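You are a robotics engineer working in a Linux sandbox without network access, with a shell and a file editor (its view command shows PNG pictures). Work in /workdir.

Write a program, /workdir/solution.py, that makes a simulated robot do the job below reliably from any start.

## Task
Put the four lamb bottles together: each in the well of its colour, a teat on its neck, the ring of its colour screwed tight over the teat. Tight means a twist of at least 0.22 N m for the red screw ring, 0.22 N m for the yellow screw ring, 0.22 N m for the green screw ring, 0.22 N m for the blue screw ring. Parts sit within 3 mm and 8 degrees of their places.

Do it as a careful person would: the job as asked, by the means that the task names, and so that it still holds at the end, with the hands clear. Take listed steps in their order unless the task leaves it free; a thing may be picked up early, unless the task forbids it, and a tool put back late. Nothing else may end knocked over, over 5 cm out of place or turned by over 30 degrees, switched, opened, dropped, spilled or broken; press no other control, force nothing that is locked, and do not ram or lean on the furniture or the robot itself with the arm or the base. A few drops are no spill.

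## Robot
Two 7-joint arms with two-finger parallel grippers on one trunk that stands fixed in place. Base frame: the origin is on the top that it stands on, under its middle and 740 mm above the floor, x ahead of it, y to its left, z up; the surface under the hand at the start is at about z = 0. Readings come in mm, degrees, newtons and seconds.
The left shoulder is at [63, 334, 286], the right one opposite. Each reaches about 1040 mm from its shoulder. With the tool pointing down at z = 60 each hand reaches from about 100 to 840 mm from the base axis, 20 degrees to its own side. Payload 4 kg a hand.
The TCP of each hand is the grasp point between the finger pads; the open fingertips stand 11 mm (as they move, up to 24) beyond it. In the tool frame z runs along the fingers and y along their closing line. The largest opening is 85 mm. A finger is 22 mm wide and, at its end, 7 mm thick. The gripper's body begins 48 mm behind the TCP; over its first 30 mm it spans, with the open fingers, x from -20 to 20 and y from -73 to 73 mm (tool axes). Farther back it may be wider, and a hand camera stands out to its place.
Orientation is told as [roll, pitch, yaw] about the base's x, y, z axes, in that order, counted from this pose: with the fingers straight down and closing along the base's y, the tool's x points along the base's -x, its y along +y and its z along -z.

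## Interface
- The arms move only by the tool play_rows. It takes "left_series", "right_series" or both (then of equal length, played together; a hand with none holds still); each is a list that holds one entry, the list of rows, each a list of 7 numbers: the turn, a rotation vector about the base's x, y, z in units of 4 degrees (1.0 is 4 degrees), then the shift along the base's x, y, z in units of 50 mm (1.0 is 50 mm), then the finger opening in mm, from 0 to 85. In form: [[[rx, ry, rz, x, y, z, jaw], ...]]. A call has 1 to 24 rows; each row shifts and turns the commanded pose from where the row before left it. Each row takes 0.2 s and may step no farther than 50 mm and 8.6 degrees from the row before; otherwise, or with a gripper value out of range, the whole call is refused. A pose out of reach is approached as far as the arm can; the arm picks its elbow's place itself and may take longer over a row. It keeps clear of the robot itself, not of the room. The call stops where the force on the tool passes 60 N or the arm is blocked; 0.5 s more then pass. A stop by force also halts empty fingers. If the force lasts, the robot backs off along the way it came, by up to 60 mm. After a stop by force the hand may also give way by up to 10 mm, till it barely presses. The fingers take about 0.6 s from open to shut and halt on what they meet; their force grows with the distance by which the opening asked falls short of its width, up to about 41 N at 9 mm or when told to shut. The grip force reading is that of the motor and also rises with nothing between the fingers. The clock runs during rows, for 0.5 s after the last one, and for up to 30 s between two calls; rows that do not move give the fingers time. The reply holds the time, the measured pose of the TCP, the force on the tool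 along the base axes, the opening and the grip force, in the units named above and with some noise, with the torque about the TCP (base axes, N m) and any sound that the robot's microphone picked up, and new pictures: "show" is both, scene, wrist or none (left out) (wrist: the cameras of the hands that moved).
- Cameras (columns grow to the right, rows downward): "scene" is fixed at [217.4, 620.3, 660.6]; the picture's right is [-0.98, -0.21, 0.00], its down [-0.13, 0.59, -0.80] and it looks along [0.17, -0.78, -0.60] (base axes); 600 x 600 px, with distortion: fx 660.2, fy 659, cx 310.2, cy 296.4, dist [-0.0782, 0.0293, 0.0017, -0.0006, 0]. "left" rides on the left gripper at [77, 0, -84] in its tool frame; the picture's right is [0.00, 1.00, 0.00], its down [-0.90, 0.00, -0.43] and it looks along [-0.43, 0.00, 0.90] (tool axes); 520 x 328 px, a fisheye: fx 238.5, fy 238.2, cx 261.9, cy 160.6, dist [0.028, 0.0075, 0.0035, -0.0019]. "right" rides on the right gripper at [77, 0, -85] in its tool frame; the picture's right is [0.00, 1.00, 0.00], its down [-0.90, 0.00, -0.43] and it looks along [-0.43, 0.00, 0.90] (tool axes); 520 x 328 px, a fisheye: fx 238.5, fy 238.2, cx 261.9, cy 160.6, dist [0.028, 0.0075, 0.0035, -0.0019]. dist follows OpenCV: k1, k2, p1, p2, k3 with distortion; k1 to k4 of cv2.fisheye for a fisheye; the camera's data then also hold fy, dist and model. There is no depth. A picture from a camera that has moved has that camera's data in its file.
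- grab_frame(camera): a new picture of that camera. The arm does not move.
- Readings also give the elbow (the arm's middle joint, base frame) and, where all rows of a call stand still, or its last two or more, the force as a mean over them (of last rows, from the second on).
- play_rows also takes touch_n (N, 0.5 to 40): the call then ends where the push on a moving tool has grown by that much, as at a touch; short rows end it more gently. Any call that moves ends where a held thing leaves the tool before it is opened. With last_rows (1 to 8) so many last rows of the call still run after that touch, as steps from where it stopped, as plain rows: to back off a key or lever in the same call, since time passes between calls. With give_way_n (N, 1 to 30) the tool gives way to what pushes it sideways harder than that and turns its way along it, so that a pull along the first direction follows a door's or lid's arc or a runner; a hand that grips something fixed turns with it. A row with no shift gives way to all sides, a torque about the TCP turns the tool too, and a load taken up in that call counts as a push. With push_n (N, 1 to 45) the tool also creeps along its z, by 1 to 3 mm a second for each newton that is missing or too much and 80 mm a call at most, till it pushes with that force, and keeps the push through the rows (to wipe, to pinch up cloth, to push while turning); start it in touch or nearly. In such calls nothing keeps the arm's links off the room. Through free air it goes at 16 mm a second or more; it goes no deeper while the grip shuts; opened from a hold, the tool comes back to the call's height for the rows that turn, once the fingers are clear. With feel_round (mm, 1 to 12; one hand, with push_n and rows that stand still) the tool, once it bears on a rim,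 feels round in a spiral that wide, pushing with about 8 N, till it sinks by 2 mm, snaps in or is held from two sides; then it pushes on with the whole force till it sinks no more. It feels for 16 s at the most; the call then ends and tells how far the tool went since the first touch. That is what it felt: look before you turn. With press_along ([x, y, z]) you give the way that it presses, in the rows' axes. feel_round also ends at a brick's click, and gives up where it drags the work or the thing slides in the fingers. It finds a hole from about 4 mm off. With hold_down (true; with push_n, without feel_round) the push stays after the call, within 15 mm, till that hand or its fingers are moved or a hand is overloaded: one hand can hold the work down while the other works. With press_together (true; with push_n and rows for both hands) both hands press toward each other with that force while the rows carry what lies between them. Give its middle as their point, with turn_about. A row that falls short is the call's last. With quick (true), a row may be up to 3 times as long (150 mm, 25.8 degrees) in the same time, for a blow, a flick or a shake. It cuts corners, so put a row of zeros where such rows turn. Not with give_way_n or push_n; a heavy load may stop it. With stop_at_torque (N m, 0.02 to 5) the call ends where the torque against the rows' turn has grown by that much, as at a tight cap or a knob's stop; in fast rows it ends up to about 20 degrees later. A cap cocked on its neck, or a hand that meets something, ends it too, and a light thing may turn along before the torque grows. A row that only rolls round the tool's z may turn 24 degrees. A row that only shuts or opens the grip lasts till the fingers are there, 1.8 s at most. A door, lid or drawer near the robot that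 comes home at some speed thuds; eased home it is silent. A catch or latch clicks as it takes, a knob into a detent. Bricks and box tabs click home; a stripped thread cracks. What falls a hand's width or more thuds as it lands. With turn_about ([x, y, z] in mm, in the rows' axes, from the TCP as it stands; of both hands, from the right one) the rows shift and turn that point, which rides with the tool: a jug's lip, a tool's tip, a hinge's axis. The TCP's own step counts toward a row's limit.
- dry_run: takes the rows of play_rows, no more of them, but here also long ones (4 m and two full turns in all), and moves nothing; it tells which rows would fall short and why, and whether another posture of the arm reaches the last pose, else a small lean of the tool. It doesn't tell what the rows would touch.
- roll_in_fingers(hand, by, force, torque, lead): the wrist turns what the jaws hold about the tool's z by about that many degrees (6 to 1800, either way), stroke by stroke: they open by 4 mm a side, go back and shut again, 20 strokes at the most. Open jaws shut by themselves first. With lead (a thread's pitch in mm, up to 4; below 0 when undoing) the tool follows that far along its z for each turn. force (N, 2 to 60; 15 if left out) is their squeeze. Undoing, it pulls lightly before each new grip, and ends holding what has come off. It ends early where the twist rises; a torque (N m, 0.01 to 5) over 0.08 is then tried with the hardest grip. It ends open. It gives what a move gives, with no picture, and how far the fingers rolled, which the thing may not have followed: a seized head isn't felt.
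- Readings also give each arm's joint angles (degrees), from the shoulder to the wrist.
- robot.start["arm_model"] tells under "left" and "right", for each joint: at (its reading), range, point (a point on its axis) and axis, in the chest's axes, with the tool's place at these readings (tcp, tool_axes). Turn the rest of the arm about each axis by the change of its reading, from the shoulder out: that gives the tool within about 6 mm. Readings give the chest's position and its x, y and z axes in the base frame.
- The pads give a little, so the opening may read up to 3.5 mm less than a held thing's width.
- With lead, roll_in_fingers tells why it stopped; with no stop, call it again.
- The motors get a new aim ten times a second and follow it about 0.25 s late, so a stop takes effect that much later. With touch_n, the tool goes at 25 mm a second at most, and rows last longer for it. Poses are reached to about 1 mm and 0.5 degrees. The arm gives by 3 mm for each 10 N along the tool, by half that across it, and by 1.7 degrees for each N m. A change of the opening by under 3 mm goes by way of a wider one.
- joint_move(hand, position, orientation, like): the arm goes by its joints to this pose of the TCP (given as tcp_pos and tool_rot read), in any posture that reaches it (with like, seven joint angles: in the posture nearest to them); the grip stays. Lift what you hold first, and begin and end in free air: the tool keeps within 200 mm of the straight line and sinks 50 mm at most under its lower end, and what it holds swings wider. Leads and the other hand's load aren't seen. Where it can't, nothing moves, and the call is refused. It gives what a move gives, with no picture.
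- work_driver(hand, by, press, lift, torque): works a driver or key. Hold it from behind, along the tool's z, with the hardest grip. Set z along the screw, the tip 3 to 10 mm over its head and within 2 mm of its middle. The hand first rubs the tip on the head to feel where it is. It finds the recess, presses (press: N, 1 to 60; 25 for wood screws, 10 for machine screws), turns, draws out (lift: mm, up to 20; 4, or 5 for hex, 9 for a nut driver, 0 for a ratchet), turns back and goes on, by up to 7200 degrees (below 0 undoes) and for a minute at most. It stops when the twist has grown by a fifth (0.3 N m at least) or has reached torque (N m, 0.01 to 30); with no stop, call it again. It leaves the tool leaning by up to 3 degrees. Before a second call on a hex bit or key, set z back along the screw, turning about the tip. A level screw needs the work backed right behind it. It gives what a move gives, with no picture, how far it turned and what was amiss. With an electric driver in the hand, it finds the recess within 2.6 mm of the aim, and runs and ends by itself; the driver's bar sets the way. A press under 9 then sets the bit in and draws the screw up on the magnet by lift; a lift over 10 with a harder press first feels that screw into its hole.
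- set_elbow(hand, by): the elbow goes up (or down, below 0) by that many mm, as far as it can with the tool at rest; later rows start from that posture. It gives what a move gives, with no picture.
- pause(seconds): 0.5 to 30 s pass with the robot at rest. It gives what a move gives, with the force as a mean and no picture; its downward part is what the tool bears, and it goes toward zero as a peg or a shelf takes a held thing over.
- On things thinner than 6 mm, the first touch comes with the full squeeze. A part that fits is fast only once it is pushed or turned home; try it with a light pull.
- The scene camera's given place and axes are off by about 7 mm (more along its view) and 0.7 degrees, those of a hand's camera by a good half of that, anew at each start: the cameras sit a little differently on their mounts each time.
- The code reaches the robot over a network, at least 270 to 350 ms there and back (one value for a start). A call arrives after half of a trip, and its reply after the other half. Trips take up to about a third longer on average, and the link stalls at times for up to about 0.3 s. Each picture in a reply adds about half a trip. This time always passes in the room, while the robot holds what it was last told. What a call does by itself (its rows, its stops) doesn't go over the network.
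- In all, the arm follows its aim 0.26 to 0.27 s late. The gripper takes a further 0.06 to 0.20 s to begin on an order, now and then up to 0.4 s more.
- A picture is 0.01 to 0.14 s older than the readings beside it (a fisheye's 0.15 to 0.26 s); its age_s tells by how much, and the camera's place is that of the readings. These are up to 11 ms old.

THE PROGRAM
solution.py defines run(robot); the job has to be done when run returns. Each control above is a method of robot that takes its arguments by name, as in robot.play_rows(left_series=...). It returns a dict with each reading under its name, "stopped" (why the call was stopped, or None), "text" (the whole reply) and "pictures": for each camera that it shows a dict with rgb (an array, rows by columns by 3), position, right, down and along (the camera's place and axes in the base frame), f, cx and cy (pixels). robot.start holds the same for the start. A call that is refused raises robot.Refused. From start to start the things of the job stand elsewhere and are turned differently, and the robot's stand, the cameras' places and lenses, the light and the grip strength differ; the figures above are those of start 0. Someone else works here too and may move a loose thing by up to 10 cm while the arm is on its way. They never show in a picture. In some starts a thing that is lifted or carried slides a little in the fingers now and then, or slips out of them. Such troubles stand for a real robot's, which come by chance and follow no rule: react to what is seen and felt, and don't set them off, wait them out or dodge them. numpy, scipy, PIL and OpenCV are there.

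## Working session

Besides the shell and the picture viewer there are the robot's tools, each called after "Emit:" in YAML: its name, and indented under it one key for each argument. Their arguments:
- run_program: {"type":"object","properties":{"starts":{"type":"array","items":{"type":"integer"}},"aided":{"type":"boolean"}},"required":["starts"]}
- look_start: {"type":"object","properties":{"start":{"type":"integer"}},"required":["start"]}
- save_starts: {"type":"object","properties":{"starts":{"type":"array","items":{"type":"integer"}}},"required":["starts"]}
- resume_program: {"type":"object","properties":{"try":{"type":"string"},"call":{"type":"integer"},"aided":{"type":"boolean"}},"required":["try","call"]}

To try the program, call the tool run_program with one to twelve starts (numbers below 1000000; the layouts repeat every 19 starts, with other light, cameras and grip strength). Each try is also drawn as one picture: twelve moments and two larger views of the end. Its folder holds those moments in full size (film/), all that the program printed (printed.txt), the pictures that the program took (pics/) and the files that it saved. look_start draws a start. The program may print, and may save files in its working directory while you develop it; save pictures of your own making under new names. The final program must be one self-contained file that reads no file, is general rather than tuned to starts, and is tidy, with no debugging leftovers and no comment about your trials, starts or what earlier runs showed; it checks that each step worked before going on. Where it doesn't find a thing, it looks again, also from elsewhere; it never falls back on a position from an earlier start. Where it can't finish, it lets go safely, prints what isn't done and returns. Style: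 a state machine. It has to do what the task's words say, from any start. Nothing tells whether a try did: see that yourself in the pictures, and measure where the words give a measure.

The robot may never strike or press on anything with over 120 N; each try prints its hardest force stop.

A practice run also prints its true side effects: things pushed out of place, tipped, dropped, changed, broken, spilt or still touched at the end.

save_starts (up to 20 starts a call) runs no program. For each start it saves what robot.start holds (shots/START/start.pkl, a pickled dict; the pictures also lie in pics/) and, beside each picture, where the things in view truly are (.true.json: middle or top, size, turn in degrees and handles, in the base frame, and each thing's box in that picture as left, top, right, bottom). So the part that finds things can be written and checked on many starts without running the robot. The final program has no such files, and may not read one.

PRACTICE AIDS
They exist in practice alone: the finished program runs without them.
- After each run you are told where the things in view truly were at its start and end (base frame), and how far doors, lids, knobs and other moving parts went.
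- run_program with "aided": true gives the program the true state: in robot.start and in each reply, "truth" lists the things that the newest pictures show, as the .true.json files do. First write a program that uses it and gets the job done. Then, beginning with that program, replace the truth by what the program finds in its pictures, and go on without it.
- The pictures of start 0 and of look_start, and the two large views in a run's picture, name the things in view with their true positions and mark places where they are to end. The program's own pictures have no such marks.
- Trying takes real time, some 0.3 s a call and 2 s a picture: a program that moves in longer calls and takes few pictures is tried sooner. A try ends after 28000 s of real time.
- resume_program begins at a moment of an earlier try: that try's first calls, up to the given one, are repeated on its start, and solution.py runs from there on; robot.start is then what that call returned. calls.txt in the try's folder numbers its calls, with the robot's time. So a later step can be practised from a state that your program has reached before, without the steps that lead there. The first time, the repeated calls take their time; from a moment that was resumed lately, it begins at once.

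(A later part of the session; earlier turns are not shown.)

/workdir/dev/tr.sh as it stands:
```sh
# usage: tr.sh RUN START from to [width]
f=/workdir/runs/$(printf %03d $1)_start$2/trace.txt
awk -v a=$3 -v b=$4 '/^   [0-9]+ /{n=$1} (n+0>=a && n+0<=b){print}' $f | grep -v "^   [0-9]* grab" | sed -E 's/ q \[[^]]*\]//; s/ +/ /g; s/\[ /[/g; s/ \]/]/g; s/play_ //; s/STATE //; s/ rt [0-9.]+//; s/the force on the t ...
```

```bash
cd /workdir && cat src/50_arm.py src/60_plan.py
```

```text
# ---------------------------------------------------------------------------------------------
# The arms: their build, and how they are driven
# ---------------------------------------------------------------------------------------------

UPPER_ARM, FOREARM, WRIST_TO_TCP, ELBOW_OFFSET = 420.8, 314.4, 309.5, 12.4
LINK_RADIUS = 47.0
PAD_HALF_WIDTH = 11.0
JOINT_LOW = np.array([-170.0, -120.0, -170.0, 10.0, -160.0, 3.0, -160.0])
JOINT_HIGH = np.array([170.0, 120.0, 170.0, 143.5, 160.0, 112.0, 160.0])
CAMERA_IN_TOOL = np.array([77.0, 0.0, -84.0])
ROW_TURN, ROW_SHIFT, ROWS_A_CALL = 4.0, 50.0, 24


class Setback(Exception):
    """A step did not go as planned."""


def fingertip_reach(opening):
    """How far the fingertips stand beyond the TCP."""
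    return float(np.sqrt(57.15 ** 2 - (opening / 2 - 5.3) ** 2) - 32.7)


def hand_spheres(opening):
    """Spheres (x, y, z and radius, in the tool's frame) that stand for the hand and its camera."""
    tip, half = fingertip_reach(opening), opening / 2
    finger = np.array([(x, half + 3.5, tip - 4.5, 4.5) for x in (-7, 0, 7)]
                      + [(x, half + 6.5, tip - back, 7.5) for x in (-5, 5) for back in (14, 28)]
                      + [(0, half + 12, tip - 52, 20), (0, 36 + half / 3, -70, 24), (48, 24, -163, 26)])
    body = [(0, 0, -85, 37), (0, 0, -120, 44), (0, 0, -170, 46), (0, 0, -220, 46), (0, 0, -270, 48),
            (88, 0, -105, 29), (55, 0, -135, 22)]
    return np.r_[finger, finger * [1, -1, 1, 1], body]


def tool_pose(yaw, lean):
    """The tool at the origin: pointing down, leant about its closing line, and turned about the vertical."""
    return turn(z=yaw) @ turn(y=180 + lean)


def yaw_of(pose):
    return heading(pose[:, 1]) - 90


def lean_of(pose):
    return float(np.degrees(np.arctan2(pose[2, 0], -pose[2, 2])))


def straight_steps(start, end, stride):
    way = np.r_[end[:3, 3] - start[:3, 3], turn_between(start, end)]
    count = int(max(length(way[:3]) / stride, length(way[3:]) / 6.0)) + 1
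    return [way / count] * count


def screwed(pose, centre, angle):
    """The pose turned clockwise round a vertical axis, and sunk with the thread."""
    return shift(*centre) @ shift(z=-THREAD_PITCH * angle / 360) @ turn(z=-angle) @ shift(*-centre) @ pose


def screwing_steps(start, centre, angle):
    """A tool that only rolls about its own axis may take longer steps than one that leans."""
    count = int(abs(angle) / (22.0 if abs(lean_of(start)) < 3 else 8.0)) + 1
    path = [screwed(start, centre, turned)[:3, 3] for turned in np.linspace(0, angle, count + 1)]
    return [np.r_[step, 0, 0, -angle / count] for step in np.diff(path, axis=0)]


class Link:
    """The connection to the robot, with its latest readings."""

    def __init__(self, robot):
        self.robot = robot
        self.readings = dict(robot.start)

    def call(self, control, **arguments):
        try:
            reply = getattr(self.robot, control)(**arguments)
        except self.robot.Refused as refusal:
            raise Setback(f"{control} was refused: {refusal}") from refusal
        self.readings.update(reply)
        return reply

    def view(self, camera):
        return View(self.call("grab_frame", camera=camera.name)["pictures"][camera.name], camera)


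class Arm:
    def __init__(self, link, hand):
        self.link, self.hand, self.camera = link, hand, Camera(hand)
        self.side = side = 1.0 if hand == "left" else -1.0
        self.joint_signs = np.array([-side, 1, side, 1, side, 1, side])
        column, shoulder = link.readings["arm_model"][hand]["point"][:2]
        self.shoulder = np.add(link.readings["chest position"], [*column[:2], shoulder[2]])
        self.jaw = min(self.opening, WIDE_OPEN)
        self.load = None        # the part in the hand, with its pose in the tool's frame

    def _reading(self, name):
        return np.array(self.link.readings[f"{self.hand}_{name}"], float)

    @property
    def pose(self):
        pose = shift(*self._reading("tcp_pos"))
        pose[:3, :3] = Rotation.from_euler("xyz", self._reading("tool_rot"), degrees=True).as_matrix()
        return pose @ turn(y=180)

    @property
    def joints(self):
        return self._reading("joint angles")

    @property
    def opening(self):
        return float(self._reading("opening"))

    @property
    def holds_load(self):
        return self.opening > 5.0

    @property
    def carried(self):
        """The load, with its pose in the base frame."""
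        return self.load.at(self.pose @ self.load.pose)

    def twist_about(self, centre):
        """The torque about a vertical axis with which the work resists being screwed down."""
        lever = (self.pose[:3, 3] - centre) / 1000
        return float((self._reading("moment") + np.cross(lever, self._reading("force")))[2])

    def forward(self, joints):
        """The elbows, the wrists and the tool's poses for rows of joint angles."""
        angles = np.atleast_2d(joints) * self.joint_signs
        upper = Rotation.from_euler("ZY", angles[:, :2], degrees=True)
        fore = upper * Rotation.from_euler("ZY", angles[:, 2:4], degrees=True)
        tool = fore * Rotation.from_euler("ZYZ", angles[:, 4:] + [0, 0, 180], degrees=True)
        elbows = self.shoulder + upper.apply([0, self.side * ELBOW_OFFSET, UPPER_ARM])
        wrists = elbows + fore.apply([0, -self.side * ELBOW_OFFSET, FOREARM])
        poses = np.tile(np.eye(4), (len(angles), 1, 1))
        poses[:, :3, :3], poses[:, :3, 3] = tool.as_matrix(), wrists + tool.apply([0, 0, WRIST_TO_TCP])
        return elbows, wrists, poses

    def postures(self, poses):
        """The joint angles for a stack of tool poses, with the elbow up, and which of them are in range."""
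        x, y, z = (poses[:, :3, 3] - WRIST_TO_TCP * poses[:, :3, 2] - self.shoulder).T
        cosine = (x ** 2 + y ** 2 + z ** 2 - UPPER_ARM ** 2 - FOREARM ** 2) / (2 * UPPER_ARM * FOREARM)
        bend, swing = np.arccos(cosine.clip(-1, 1)), np.arctan2(y, x)
        lift = np.arctan2(np.hypot(x, y), z) - np.arctan2(FOREARM * np.sin(bend), UPPER_ARM + FOREARM * np.cos(bend))
        fore = Rotation.from_euler("ZY", np.c_[swing, lift + bend]).as_matrix()
        wrist = fore.swapaxes(1, 2) @ poses[:, :3, :3]
        joints = np.degrees(np.c_[swing, lift, 0 * swing, bend, np.arctan2(wrist[:, 1, 2], wrist[:, 0, 2]),
                                  np.arccos(wrist[:, 2, 2].clip(-1, 1)), np.arctan2(-wrist[:, 2, 1], wrist[:, 2, 0])])
        joints *= self.joint_signs
        return joints, np.all((joints > JOINT_LOW) & (joints < JOINT_HIGH), axis=1)

    def move_joints(self, joints):
        pose = self.forward(joints)[2][0]
        orientation = Rotation.from_matrix((pose @ turn(y=180))[:3, :3]).as_euler("xyz", degrees=True)
        reply = self.link.call("joint_move", hand=self.hand, position=pose[:3, 3].tolist(),
                               orientation=orientation.tolist(), like=joints.tolist())
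        self._check_arrival(pose, reply["stopped"])

    def play(self, steps, jaw=None, **options):
        """Plays steps (a shift and a rotation vector each); returns why they were stopped, or None."""
        self.jaw = self.jaw if jaw is None else float(jaw)
        rows = [[*(step[3:] / ROW_TURN).tolist(), *(step[:3] / ROW_SHIFT).tolist(), self.jaw]
                for step in np.array(steps, float)]
        for first in range(0, len(rows), ROWS_A_CALL):
            series = {f"{self.hand}_series": [rows[first:first + ROWS_A_CALL]]}
            stopped = self.link.call("play_rows", **series, **options)["stopped"]
            if stopped:
                return stopped
        return None

    def move_straight(self, pose):
        self._check_arrival(pose, self.play(straight_steps(self.pose, pose, 22.0)))

    def lower_to(self, pose, force, stride):
        """Moves over a pose and then down to it, or till something is touched; returns whether it was."""
        over = raised(pose, self.pose[2, 3] - pose[2, 3])
        steps = straight_steps(self.pose, over, 5.0) + straight_steps(over, pose, stride)
        return self.play(steps, touch_n=force) is not None

    def set_jaw(self, opening):
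        self.play([STILL] * 2, jaw=opening)

    def _check_arrival(self, pose, stopped):
        if stopped or apart(self.pose, pose) > 9 or length(turn_between(self.pose, pose)) > 3:
            raise Setback(f"the {self.hand} hand fell short: {stopped or 'out of reach'}")
# ---------------------------------------------------------------------------------------------
# Planning: which hand, in which pose, by which way
# ---------------------------------------------------------------------------------------------

YAWS = np.arange(0.0, 360.0, 15.0)
LEANS = (0.0, 12.0, -12.0, 22.0, -22.0, 30.0, -30.0, 38.0, -38.0, 46.0, -46.0)
MOST_LEAN = 80
JOINT_SPEED, STOP_TIME = 20.0, 1.5
LEAN_COST, HOLD_COST = 0.4, 12.0
MOST_TRIES = 3                  # of one pose
ROBOT_MARGIN = 12.0
PUSH_LENGTH = 80.0
CALIBRATION_FLOOR = BOTTLE.height + 30
LOOKING_FLOOR = STACK_TOP + 10  # above any part, wherever it has got to
SCREW_HOLD = RING.upright_holds[0]
SCREW_GRIP_HEIGHT = 129.0       # of the fingertips
LONGEST_STROKE = 150.0

CAMERA_POLE = [Solid(shift(z=22), (50, 50, 22), 50, 5.0), Solid(shift(z=66), (32, 32, 22), 32, 5.0),
               Solid(shift(-17, 0, 96), (88, 26, 10), 0, 8.0), rod((5, 0, 100), (-165, 0, 900), 24, ROBOT_MARGIN)]


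@dataclass
class Option:
    """A pose for a hand to work in, the one above it from which it gets there, and a cost in seconds."""
    arm: Arm
    pose: np.ndarray
    hover: np.ndarray
    joints: np.ndarray
    cost: float
    hold: Hold = None           # for a pick
    way: np.ndarray = None      # for a push

    @property
    def eye(self):
        return moved(self.pose, CAMERA_IN_TOOL)


def cheapest(options):
    return min(options, key=lambda option: option.cost, default=None)


def travel_time(first_joints, second_joints):
    return abs(first_joints - second_joints).max(axis=-1) / JOINT_SPEED


def quickest_way(postures, room_between, least_room):
    """The postures that lead from the first one to the second, each leg with enough room; or None."""
    queue, reached = [(0.0, 0.0, (0,))], set()
    while queue:
        _, time, way = heapq.heappop(queue)
        if way[-1] in reached or len(way) > 1 and room_between(*postures[list(way[-2:])]) < least_room:
            continue
        if way[-1] == 1:
            return postures[list(way[1:])]
        reached.add(way[-1])
        for index, posture in enumerate(postures):
            then = time + STOP_TIME + travel_time(postures[way[-1]], posture)
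            heapq.heappush(queue, (then + travel_time(posture, postures[1]), then, (*way, index)))
    return None


def gripping_pose(part, hold, yaw, lean):
    """The tool's pose for gripping a part, with the fingertips above the bench and the part's wide foot."""
    reach = fingertip_reach(hold.width)
    pad = grid((-PAD_HALF_WIDTH, PAD_HALF_WIDTH), [0], (reach, reach - 20))
    pose = shift(*moved(part.pose, [0, 0, hold.height])) @ tool_pose(yaw, lean) @ shift(z=hold.inset - reach)
    lowest = moved(inverse(part.pose) @ pose, pad)[:, 2].min()
    pose = shift(*max(hold.lowest - lowest, 0) * part.pose[:3, 2]) @ pose
    return raised(pose, max(max(part.bottom, 0) + 2.0 - moved(pose, pad)[:, 2].min(), 0))


def gripping_yaws(part, hold):
    """The yaws in which the fingers close as a hold wants it, and square to a bottle's flat sides."""
    if part.tipped:
        return heading(part.pose[:, 2]) + hold.skew + np.array([0.0, 180.0])
    return heading(part.pose[:, 0]) + np.arange(0.0, 360.0, 90.0) if part.kind is BOTTLE else YAWS


def in_hand(part, hold, pose):
    """The part in the frame of the tool that has gripped it; the pads centre it and set it square."""
    local = inverse(pose) @ part.pose
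    if hold.skew != ENDWISE:
        local = shift(local[0, 3], 0, local[2, 3]) @ turn(y=heading([local[2, 2], local[0, 2]]))
    return Part(part.kind, part.colour, local, hold=replace(hold, gap=JAW_GAP))


def load_in_view(load, tool, view):
    """The load as the hand's camera shows it, for it may have slid up or down; a tiny change counts as none."""
    def contrast(rise):
        return load.at(raised(tool @ load.pose, rise)).drawn(view).contrast()

    rise = max(np.arange(6.0, -load.kind.height / 4 - 10, -1.0), key=contrast)
    return load.at(inverse(tool) @ raised(tool @ load.pose, rise)) if abs(rise) > 2 else load


def placing_pose(load, point, yaw):
    """The tool's pose that stands its load on a point."""
    return shift(*point) @ turn(z=yaw) @ inverse(load.pose)


def load_spheres(load):
    spheres = []
    for half, corner, low, high in load.kind.blocks:
        radius = min(half, (high - low) / 2, 13.0)
        across = (half - radius) * (1.0 if corner < half else 0.71)
        heights = np.linspace(low + radius, high - radius, int((high - low) / radius / 1.5) + 1)
        middles = np.unique(grid((-across, across), (-across, across), heights), axis=0)
        spheres += [(*middle, radius + 2.0) for middle in moved(load.pose, middles)]
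    return np.array(spheres)


def tool_spheres(opening, load=None):
    return hand_spheres(opening) if load is None else np.r_[hand_spheres(opening), load_spheres(load)]


def undersides(poses, spheres):
    return (moved(poses, spheres[:, :3])[..., 2] - spheres[:, 3]).min(axis=-1)


class Planner:
    def __init__(self, workplace, arms):
        self.workplace, self.arms = workplace, arms
        self.workers = list(arms)   # those that can reach the rack
        self.rest_postures = {arm: arm.joints for arm in arms}
        self.tried = []             # options that have been tried in vain

    def other(self, arm):
        return self.arms[1 - self.arms.index(arm)]

    @staticmethod
    def links(arm, joints):
        elbow, wrist, pose = (values[0] for values in arm.forward(joints))
        solids = [Solid(pose @ shift(30, 0, -85), (85, 75, 110), 40, ROBOT_MARGIN)]
        for start, end in ((arm.shoulder, elbow), (elbow, wrist), (wrist, moved(pose, [0, 0, -150]))):
            overhang = unit(end - start) * LINK_RADIUS
            solids.append(rod(start - overhang, end + overhang, LINK_RADIUS + 8, ROBOT_MARGIN))
        return solids

    def stand_solids(self):
        return CAMERA_POLE + [rod(arm.shoulder * [1, 1, 0], arm.shoulder + [0, 0, 45], LINK_RADIUS, ROBOT_MARGIN)
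                              for arm in self.arms]

    def robot_solids(self, arm):
        """The robot as one arm meets it, with the other arm at rest."""
        return self.stand_solids() + self.links(self.other(arm), self.rest_postures[self.other(arm)])

    def obstacles(self, part):
        """All that stands on the bench besides a part."""
        return self.stand_solids() + self.workplace.fixtures() + self.workplace.part_solids([part])

    def clearances(self, arm, joints, spheres, ignored=()):
        """For each posture, the least room between the arm and the things round it."""
< truncated lines 337-345 >
... + [(middles[:, bulky, 2] - radii[bulky]).min(axis=1)], axis=0)

    def options(self, arm, poses, opening, hover_level, ignored=(), load=None):
        """Those of the poses that the arm can come down to from a level, each with its cost."""
        poses, carried = np.array(poses), tool_spheres(opening, load)
        rise = np.maximum(hover_level - undersides(poses, carried), 0.0)
        (low, low_fits), (half, half_fits), (high, high_fits) = (arm.postures(raised(poses, share * rise))
                                                                 for share in (0.0, 0.5, 1.0))
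        chosen = np.flatnonzero(low_fits & half_fits & high_fits & (abs(high - low).max(axis=1) < 50))
        if not len(chosen):
            return []
        poses, rise, low, half, high = (values[chosen] for values in (poses, rise, low, half, high))
        room = self.clearances(arm, high, carried, ignored)
        if rise.any():
            room = np.min([room] + [self.clearances(arm, joints, hand_spheres(opening), ignored)
                                    for joints in (low, half)], axis=0)
        spare = np.min([low - JOINT_LOW, JOINT_HIGH - low, high - JOINT_LOW, JOINT_HIGH - high], axis=(0, 2))
        lean = np.degrees(np.arccos(np.clip(-poses[:, 2, 2], -1, 1)))
        costs = LEAN_COST * np.maximum(lean, 2 * lean - 45)
        costs += 30 * (1 - room.clip(max=20) / 20) ** 2 + 8 * (1 - spare.clip(max=12) / 12) ** 2
        tries = np.zeros(len(poses))
        for tried in self.tried:
            alike = np.einsum("nij,ij->n", poses[:, :3, :3], tried.pose[:3, :3]) > 2.8
            tries += alike & (length(poses[:, :3, 3] - tried.pose[:3, 3]) < 40) & (tried.arm is arm)
        usable = (room > 0) & (tries < MOST_TRIES)
        return [Option(arm, pose, raised(pose, by), joints, cost)
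                for pose, by, joints, cost in itertools.compress(zip(poses, rise, high, costs + 40 * tries), usable)]

    def from_here(self, options):
        """The options, with the time that it takes to get to them added to their costs."""
        postures = {arm: arm.joints for arm in self.arms}
        for option in options:
            other = self.other(option.arm)
            option.cost += (travel_time(postures[option.arm], option.joints)
                            + travel_time(postures[other], self.rest_postures[other]))
        return options

    def picks(self, arm, part, hold, lean, ignored=()):
        poses = [gripping_pose(part, hold, yaw, lean) for yaw in gripping_yaws(part, hold)]
        options = self.options(arm, poses, hold.opening, self.workplace.level_over(part), [part, *ignored])
        return [replace(option, hold=hold) for option in self.from_here(options)]

    def seatings(self, arm, load, well, ignored=()):
        seated = self.workplace.in_place(load.kind, well)
        poses = [placing_pose(load, seated.pose[:3, 3], yaw) for yaw in gripping_yaws(seated, load.hold)]
        level = (seated.top if load.kind is BOTTLE else STACK_TOP) + HOVER_GAP
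        return self.options(arm, poses, load.hold.opening, level, [*self.workplace.stack(well), *ignored], load)

    def free_spots(self, part):
        """A few open spots of the bench near a part; if there are any, those from which it can be put in place."""
        spots = self.workplace.bare_spots()
        room = room_at(spots, self.obstacles(part))
        spots = spots[room > 65][np.argsort((length(spots - part.middle) - 4 * room.clip(max=130))[room > 65])]
        tested, chosen = [], []
        for spot in spots * [1, 1, 0]:
            if len(chosen) < 6 and len(tested) < 12 and all(length(spot - other) > 140 for other in tested):
                tested.append(spot)
                if self.transfers(part.at(shift(*spot)), [part]):
                    chosen.append(spot)
        return chosen or tested

    def settings_down(self, arm, load, tilt, spots, ignored=()):
        """The poses that rest the load on one of the spots, with its axis at a tilt."""
        def miss(lean):
            return abs(tilt_of(tool_pose(0, lean) @ load.pose) - tilt) + abs(lean) / 90

        lean = min(range(-MOST_LEAN, MOST_LEAN + 1), key=miss)
        if miss(lean) > 5 or not spots:
            return []
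        resting = load.at(tool_pose(0, lean) @ load.pose)
        tool = shift(*-resting.middle[:2], -resting.bottom) @ tool_pose(0, lean)
        poses = [flat_pose(*spot[:2], yaw) @ tool for spot in spots for yaw in YAWS]
        level = self.workplace.loose_top() + HOVER_GAP
        return self.options(arm, poses, load.hold.opening, level, ignored, load)

    def transfers(self, part, ignored=()):
        """The picks after which the same hand can put the part in its place."""
        def seatings(arm, load):
            wells = self.workplace.wells_for(part)
            return [seating for well in wells for seating in self.seatings(arm, load, well, [part, *ignored])]

        return self._picks_for(part, seatings, ignored) if part.standing else []

    def relays(self, part, spots=None, tilts=None):
        """The picks after which the part can be set down in the open, as nearly upright as can be."""
        spots = spots or self.free_spots(part)
        for tilt in tilts or part.kind.resting_tilts:
            picks = self._picks_for(part, partial(self.settings_down, tilt=tilt, spots=spots, ignored=[part]))
            if picks:
                return picks
        return []

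    def pushes(self, part):
        """The poses from which shut fingers can push a part to where there is more room to grip it."""
        if part.bottom > RACK_TOP + 5:
            return []
        spheres, options = hand_spheres(0.0), []
        tools = np.array([tool_pose(*angles) @ shift(z=-fingertip_reach(0.0)) for angles in grid(YAWS, LEANS)])
        tools = raised(tools, max(part.bottom, 0) + 3 - undersides(tools, spheres))
        for arm, yaw, aside in itertools.product(self.workers, YAWS[::2], (0.0, 14.0, -14.0)):
            ahead, left = (self.workplace.rack @ turn(z=yaw))[:3, :2].T
            room = room_at(np.linspace(part.points, part.points + PUSH_LENGTH * ahead, 5), self.obstacles(part))
            if room.min() < min(room[0].min(), 0) - 2:
                continue
            behind = part.middle + aside * left + (((part.points - part.middle) @ ahead).min() - 17) * ahead
            starts = self.options(arm, shift(*behind[:2]) @ tools, 0.0, self.workplace.level_over(part))
            for start in sorted(self.from_here(starts), key=lambda start: start.cost)[:10]:
                joints, fit = arm.postures(np.linspace(start.pose, shift(*PUSH_LENGTH * ahead) @ start.pose, 5))
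                if fit.all() and self.clearances(arm, joints, spheres, [part]).min() > 0:
                    start.cost += abs(aside) - min(room[-1].min(), PUSH_LENGTH)
                    options.append(replace(start, way=PUSH_LENGTH * ahead))
                    break
        return options

    def resting_place(self, arm):
        """Where to rest an arm's load: upright if that can be, or else so that the next grip can turn it further."""
        load, spots = arm.load, self.free_spots(arm.carried)
        tilts = (*load.kind.resting_tilts, tilt_of(arm.carried.pose))
        for rank, tilt in enumerate(tilts):
            options = sorted(self.from_here(self.settings_down(arm, load, tilt, spots)), key=lambda option: option.cost)
            for option in options[::len(options) // 20 + 1] if rank else ():
                if self.relays(load.at(option.pose @ load.pose), spots, tilts[:rank]):
                    return option
            if options:
                return options[0]
        return None

    def _picks_for(self, part, placings, ignored=()):
        """The picks that have one of the placings to follow them, each at the cost of both."""
        options = []
        for (rank, hold), lean, arm in itertools.product(enumerate(part.holds()), LEANS, self.workers):
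            if options and HOLD_COST * rank + 2 * LEAN_COST * abs(lean) * part.standing > cheapest(options).cost:
                continue
            following = None
            for pick in self.picks(arm, part, hold, lean, ignored):
                if following is None or part.tipped:
                    following = placings(arm, in_hand(part, hold, pick.pose))
                if following:
                    pick.cost += HOLD_COST * rank + min(placing.cost + travel_time(pick.joints, placing.joints)
                                                        for placing in following)
                    options.append(pick)
        return options

    def stroke(self, ring, well):
        """The middle of the longest stroke by which a hand can turn a seated ring, and that stroke's angle."""
        step, strokes = YAWS[1], []
        grip = ring.at(shift(*ring.pose[:2, 3], SCREW_GRIP_HEIGHT - SCREW_HOLD.lowest))
        for arm, lean in itertools.product(self.workers, LEANS[:5]):
            options = self.from_here(self.options(
                arm, [gripping_pose(grip, SCREW_HOLD, yaw, lean) for yaw in YAWS], SCREW_HOLD.opening,
                STACK_TOP + HOVER_GAP, self.workplace.stack(well)))
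            options.sort(key=lambda option: option.joints[6])
            linked = [length(turn_between(first.pose, second.pose)) < 1.5 * step
                      and abs(first.joints - second.joints).max() < 3 * step
                      for first, second in zip(options, options[1:])]
            for middle, half in itertools.product(range(len(options)), range(2, int(LONGEST_STROKE / step / 2) + 1)):
                if half <= middle < len(options) - half and all(linked[middle - half:middle + half]):
                    angle = 2 * half * step
                    cost = max(option.cost for option in options[middle - half:middle + half + 1]) + 4000 / angle
                    strokes.append((cost, options[middle], angle))
        return min(strokes, key=lambda stroke: stroke[0], default=(0, None, 0))[1:]

    def viewpoints(self, arms, point, ranges, floor):
        """Poses above a floor from which a hand's camera has a clear view of a point."""
        ahead, options = unit(np.array([-0.2, 0.0, 1.0])), []
        poses = np.array([shift(*point) @ tool_pose(yaw, lean) @ shift(*-(CAMERA_IN_TOOL + distance * ahead))
                          for yaw, lean, distance in grid(YAWS, (0, 15, -15, 30, -30, 45, -45), ranges)])
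        poses = poses[undersides(poses, hand_spheres(WIDE_OPEN)) > floor]
        for arm in arms if len(poses) else ():
            solids = self.robot_solids(arm) + self.workplace.fixtures() + self.workplace.part_solids()
            blinds = [solid for solid in solids if solid.distance(point) > 5]
            clear = in_sight(moved(poses, [CAMERA_IN_TOOL])[:, 0], point, blinds)
            options += self.options(arm, poses[clear], WIDE_OPEN, 0.0) if clear.any() else []
        return self.from_here(options)

    def calibration_viewpoint(self, arm, views):
        """A view of the rack: the first one from high up, the others from near by and with the wrist turned."""
        def cost(option):
            turns = [abs(wrapped(heading(option.pose[:, 1]) - heading(view.pose[:, 0]))) for view in views]
            return (option.cost + abs(option.pose[2, 3] - (180.0 if views else 330.0)) / 10 - min([*turns, 100.0]) / 3
                    + length(option.eye - self.workplace.rack[:3, 3]) / 40)

        points = moved(self.workplace.rack, grid((0, -100, 100), [0], [RACK_TOP + 5]))
        options = [self.viewpoints([arm], point, (220, 280, 380), CALIBRATION_FLOOR) for point in points]
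        return min(itertools.chain(*options), key=cost, default=None)

    def close_viewpoint(self, point, views):
        """A view of a point from near by, and from another side than the given ones."""
        options = [option for option in self.viewpoints(self.workers, point, (200, 250, 300, 360, 440), LOOKING_FLOOR)
                   if all(unit(option.eye - point) @ unit(view.eye - point) < 0.8 for view in views)]
        return min(options, key=lambda option: option.cost + length(option.eye - point) / 5, default=None)

    def choose_rest_postures(self):
        """Each idle arm waits folded up, high above the bench and turned away from the other one."""
        for arm in self.arms:
            poses = [shift(*arm.shoulder[:2]) @ turn(z=arm.side * swing) @ shift(260, 0, CLUTTER_TOP + 70)
                     @ tool_pose(180 + roll, 0) for swing in range(-30, 76, 15) for roll in (0, 90, -90)]
            options = self.options(arm, poses, WIDE_OPEN, 0.0)
            for option in options:
                option.cost += abs(option.joints[6]) / 100 - arm.side * option.pose[1, 3] / 30
            if options:
                self.rest_postures[arm] = cheapest(options).joints

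    def headroom(self, arm, level):
        """How far the hand can go straight up on its way to clear a level."""
        spheres = tool_spheres(arm.opening, arm.load)
        rises = np.linspace(0, max(level - undersides(arm.pose, spheres), 0), 9)
        joints, fit = arm.postures(np.array([raised(arm.pose, rise) for rise in rises]))
        room = self.clearances(arm, joints, hand_spheres(arm.opening))
        return float(rises[fit & (room >= min(room[0], 0))].max(initial=0.0))

    def route(self, arm, goal, floor):
        """The postures by which the arm gets to a goal, clear of everything and above a floor."""
        spheres, ends = tool_spheres(arm.opening, arm.load), np.array([arm.joints, goal])
        end_poses = arm.forward(ends)[2]
        floor = min(floor, undersides(end_poses, spheres).min() - 3.0)

        def room_between(first, second):
            joints = np.linspace(first, second, int(abs(first - second).max() / 4) + 12)
            poses = arm.forward(joints)[2]
            path = poses[:, :3, 3]
            plain = (length(path - np.linspace(path[0], path[-1], len(path))).max() < 160
                     and path[:, 2].min() > path[[0, -1], 2].min() - 35 and undersides(poses, spheres).min() > floor)
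            return self.clearances(arm, joints, spheres).min() if plain else -np.inf

        direct = np.linspace(*ends, 5)
        lifted = [np.minimum(direct - [0, by, 0, 0, 0, -by, 0], JOINT_HIGH) for by in (7, 16, 28)]
        folded = direct * [1, 0, 0, 0, 0, 0, 1] + [0, 0, 0, 100, 0, 80, 0]
        room_at_ends = self.clearances(arm, ends, spheres).min() - 1.0
        for room, aside in ((12.0, [0]), (0.0, [0, -70, 70])):
            nearby, fit = arm.postures(np.array([shift(*by) @ pose for pose in end_poses
                                                 for by in grid(aside, aside, (15, 45, 90, 150, 230))]))
            way = quickest_way(np.concatenate([ends, nearby[fit], *lifted, folded]), room_between,
                               min(room, room_at_ends))
            if way is not None:
                return way
        raise Setback(f"there is no free way for the {arm.hand} arm")
```

```bash
cd /workdir && sh dev/tr.sh 22 34 222 238 330
```

```text
 222 joint l t 541.1 [511.2 297.7 357.5] [1.5 -5.1 -158.2] [0.4 0.2 0.] Mz 0.01 o 33.9 0.1 
 223 joint l t 545.1 [230.8 -242.2 242.5] [0.2 -11.9 150.] [0.2 -0.6 0.6] Mz 0.0 o 33.9 0.1 
 224 joint l t 547.0 [161.1 -311.5 92.2] [-0.1 -12. 150.] [0. -0.5 1.] Mz -0.02 o 33.9 0.1 
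aim 
grip rubber teat [157.8 -311.6 27.2] tilt 0 q 0.71 
 226 l {'touch_n': 6.0} t 550.2 [159.9 -313.1 58.9] [-0.1 -12. 150.] [0.8 0.6 0.] Mz 0.0 o 33.9 0.1 
 227 l t 551.9 [160. -313.1 58.8] [-0.1 -12. 150.] [-0.2 -0.5 0.4] Mz -0.02 o 12.5 39.8 
 229 l t 554.2 [159.9 -313.5 128.2] [-0.1 -12. 150.] [0.3 0.3 -0.6] Mz -0.04 o 12.5 40.4 
 load [9.4 0. 58.1] slant -12.0 foot [157.5 -312. 69.4]
carry 
 DROP rubber teat lift
 231 l t 556.6 [160.1 -313.6 128.5] [-0.1 -12. 150.] [0.6 0.1 0.1] Mz 0.0 o 26.9 0.1 
 232 l t 557.9 [160.1 -313.6 128.5] [-0.1 -12. 150.] [0.4 -0.5 0.2] Mz 0.0 o 26.9 0.1 
 233 l t 559.4 [160.1 -313.6 128.5] [-0.1 -12. 150.] [-0.7 0.6 1.5] Mz -0.02 o 0.0 32.0 
 SETBACK dropped
recover 
 234 l t 560.7 [160.1 -313.6 128.4] [-0.1 -12. 150.] [0. 1.4 0.2] Mz 0.0 o 0.0 32.5 
 235 l t 562.2 [160.1 -314.5 172.8] [-0.1 -12. 150.] [-0.1 0.8 0.] Mz 0.01 o 0.0 32.4 {'left hand out of reach, approached as far as the arm can': 'row 3 (row 3: the arm would meet the other arm; short by 20.0 mm and 0.0 degrees)'}
 SETBACK the left hand fell short: out of reach
recover 
 236 l t 563.3 [160.1 -314.5 172.7] [-0.1 -12. 150.] [0. 0.3 -0.1] Mz 0.0 o 0.0 32.3 {'left hand out of reach, approached as far as the arm can': 'row 1 (row 1: the arm would meet the other arm; short by 19.0 mm and 0.0 degrees)'}
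 SETBACK the left hand fell short: out of reach
recover 
 237 l t 564.4 [160.1 -314.5 172.8] [-0.1 -12. 150.] [0.9 -0.3 -0.5] Mz 0.0 o 0.0 32.0 {'left hand out of reach, approached as far as the arm can': 'row 1 (row 1: the arm would meet the other arm; short by 19.0 mm and 0.0 degrees)'}
 SETBACK the left hand fell short: out of reach
recover 
 238 l t 565.5 [160.1 -314.5 172.7] [-0.1 -12. 150.] [-0.9 -0.1 0.3] Mz -0.02 o 0.0 32.2 {'left hand out of reach, approached as far as the arm can': 'row 1 (row 1: the arm would meet the other arm; short by 20.0 mm and 0.0 degrees)'}
 SETBACK the left hand fell short: out of reach
recover 
```

```bash
cd /workdir && python3 dev/story.py 22 35 | sed 's/ q[0-9]*//g; s/| search //g' | cut -c1-2200 | head -30
```

```text
31: | DROP yellow bottle carry | examine [(2, [476, -356, 60] | TRUE<yellow bottle [530, -377, 76] t90> | loose+ yellow bottle [529 -376 75] t90 | approach green bottle [497 -560 64] t0 (52, 22, 0) | grip | 
48: | DROP green bottle lift | examine [(3, [496, -559, 20] | loose+ green bottle [495 -559 64] t0 | approach green bottle [495 -559 64] t0 (52, 22, 0) | grip | seat | seated green bottle  | 120:SETBACK the red bottle does not go into its place | set_down | examine [(1, [594, -191, 20] | loose+ red bottle [592 -187 64] t0 | approach red bottle [592 -187 64] t0 (30, 22, 0) | grip | seat | seat | seat | seat | seat | seat | seat | seat | seat | 168:SETBACK the red bottle does not go into its place | set_down | examine [(1, [594, -190, 20] | loose+ red bottle [591 -190 64] t0 | loose- teat [390 -18 27] t0 | approach red bottle [591 -190 64] t0 (30, 22, 0) | grip | seat | seat | seat | seat | seat | seat | seat | seat | seat | 216:SETBACK the red bottle does not go into its place | set_down | examine [(1, [666, -262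, 20] | loose+ teat [391 -19 27] t0; red bottle [665 -261 64] t0 | approach red bottle [665 -261 64] t0 (30, 22, 0) | grip | seat | seat | seat | seat | seat | seat | seat | seat | seat | 264:SETBACK the red bottle does not go into its place | set_down | examine [(1, [664, -261, 20] | loose+ red bottle [663 -261 64] t0 | approach red bottle [663 -261 64] t0 (30, 22, -30) | grip | seat | seat | seat | seat | seat | seat | seat | seat | seat | 312:SETBACK the red bottle does not go into its place | set_down | examine [(1, [666, -261, 20] | loose+ red bottle [665 -259 64] t0 | approach red bottle [665 -259 64] t0 (30, 22, -30) | grip | seat | seat | seat | seat | seat | seat | seat | seat | seat | 360:SETBACK the red bottle does not go into its place | set_down | examine [(1, [666, -261, 20] | loose+ red bottle [665 -260 64] t0 | approach red bottle [665 -260 64] t0 (30, 22, -30) | grip | seat | seat | seat | seat | seat | seat | seat | seat | seat | 408:SETBACK the red bottle does not go into its place | set_down | examine [(1, [666, -263, 20] | loose+ red bottle [662 -260 64] t0 | approach red bottle [662 -260 64] t0 (30, 22, 30) | grip | seat | seat | seat | TRUE<yellow bottle [532, -377, 76] t90> | seat | seat | seat | seat | seat | seat | 457:SETBACK the red bottle does not go into its place | set_down | examine [(1, [664, -545, 20] | loose+ red bottle 
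```

```bash
cd /workdir && ls runs/022_start35 runs/022_start35/film; sed -n 150,165p src/60_plan.py
```

```text
runs/022_start35:
calls.txt
film
film.png
log.pkl
pics
printed.txt
solution.py
trace.txt

runs/022_start35/film:
00_0s.png
01_48s.png
02_110s.png
03_162s.png
04_263s.png
05_418s.png
06_648s.png
07_845s.png
08_1041s.png
09_1217s.png
10_1500s.png
11_1764s.png
        return self.stand_solids() + self.workplace.fixtures() + self.workplace.part_solids([part])

    def clearances(self, arm, joints, spheres, ignored=()):
        """For each posture, the least room between the arm and the things round it."""
        elbows, wrists, poses = arm.forward(joints)
        links = np.concatenate([np.linspace(elbows, wrists, 6, axis=1),
                                np.linspace(elbows, arm.shoulder, 7, axis=1)[:, 1:4]], axis=1)
        middles = np.concatenate([moved(poses, spheres[:, :3]), links], axis=1)
        radii = np.r_[spheres[:, 3], np.full(links.shape[1], LINK_RADIUS + 8)]
        solids = self.robot_solids(arm) + self.workplace.fixtures() + self.workplace.part_solids(ignored)
        room = [(solid.distance(middles) - radii).min(axis=1) - solid.margin for solid in solids]
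        bulky = radii > 10
        return np.min(room + [(middles[:, bulky, 2] - radii[bulky]).min(axis=1)], axis=0)

    def options(self, arm, poses, opening, hover_level, ignored=(), load=None):
        """Those of the poses that the arm can come down to from a level, each with its cost."""
```

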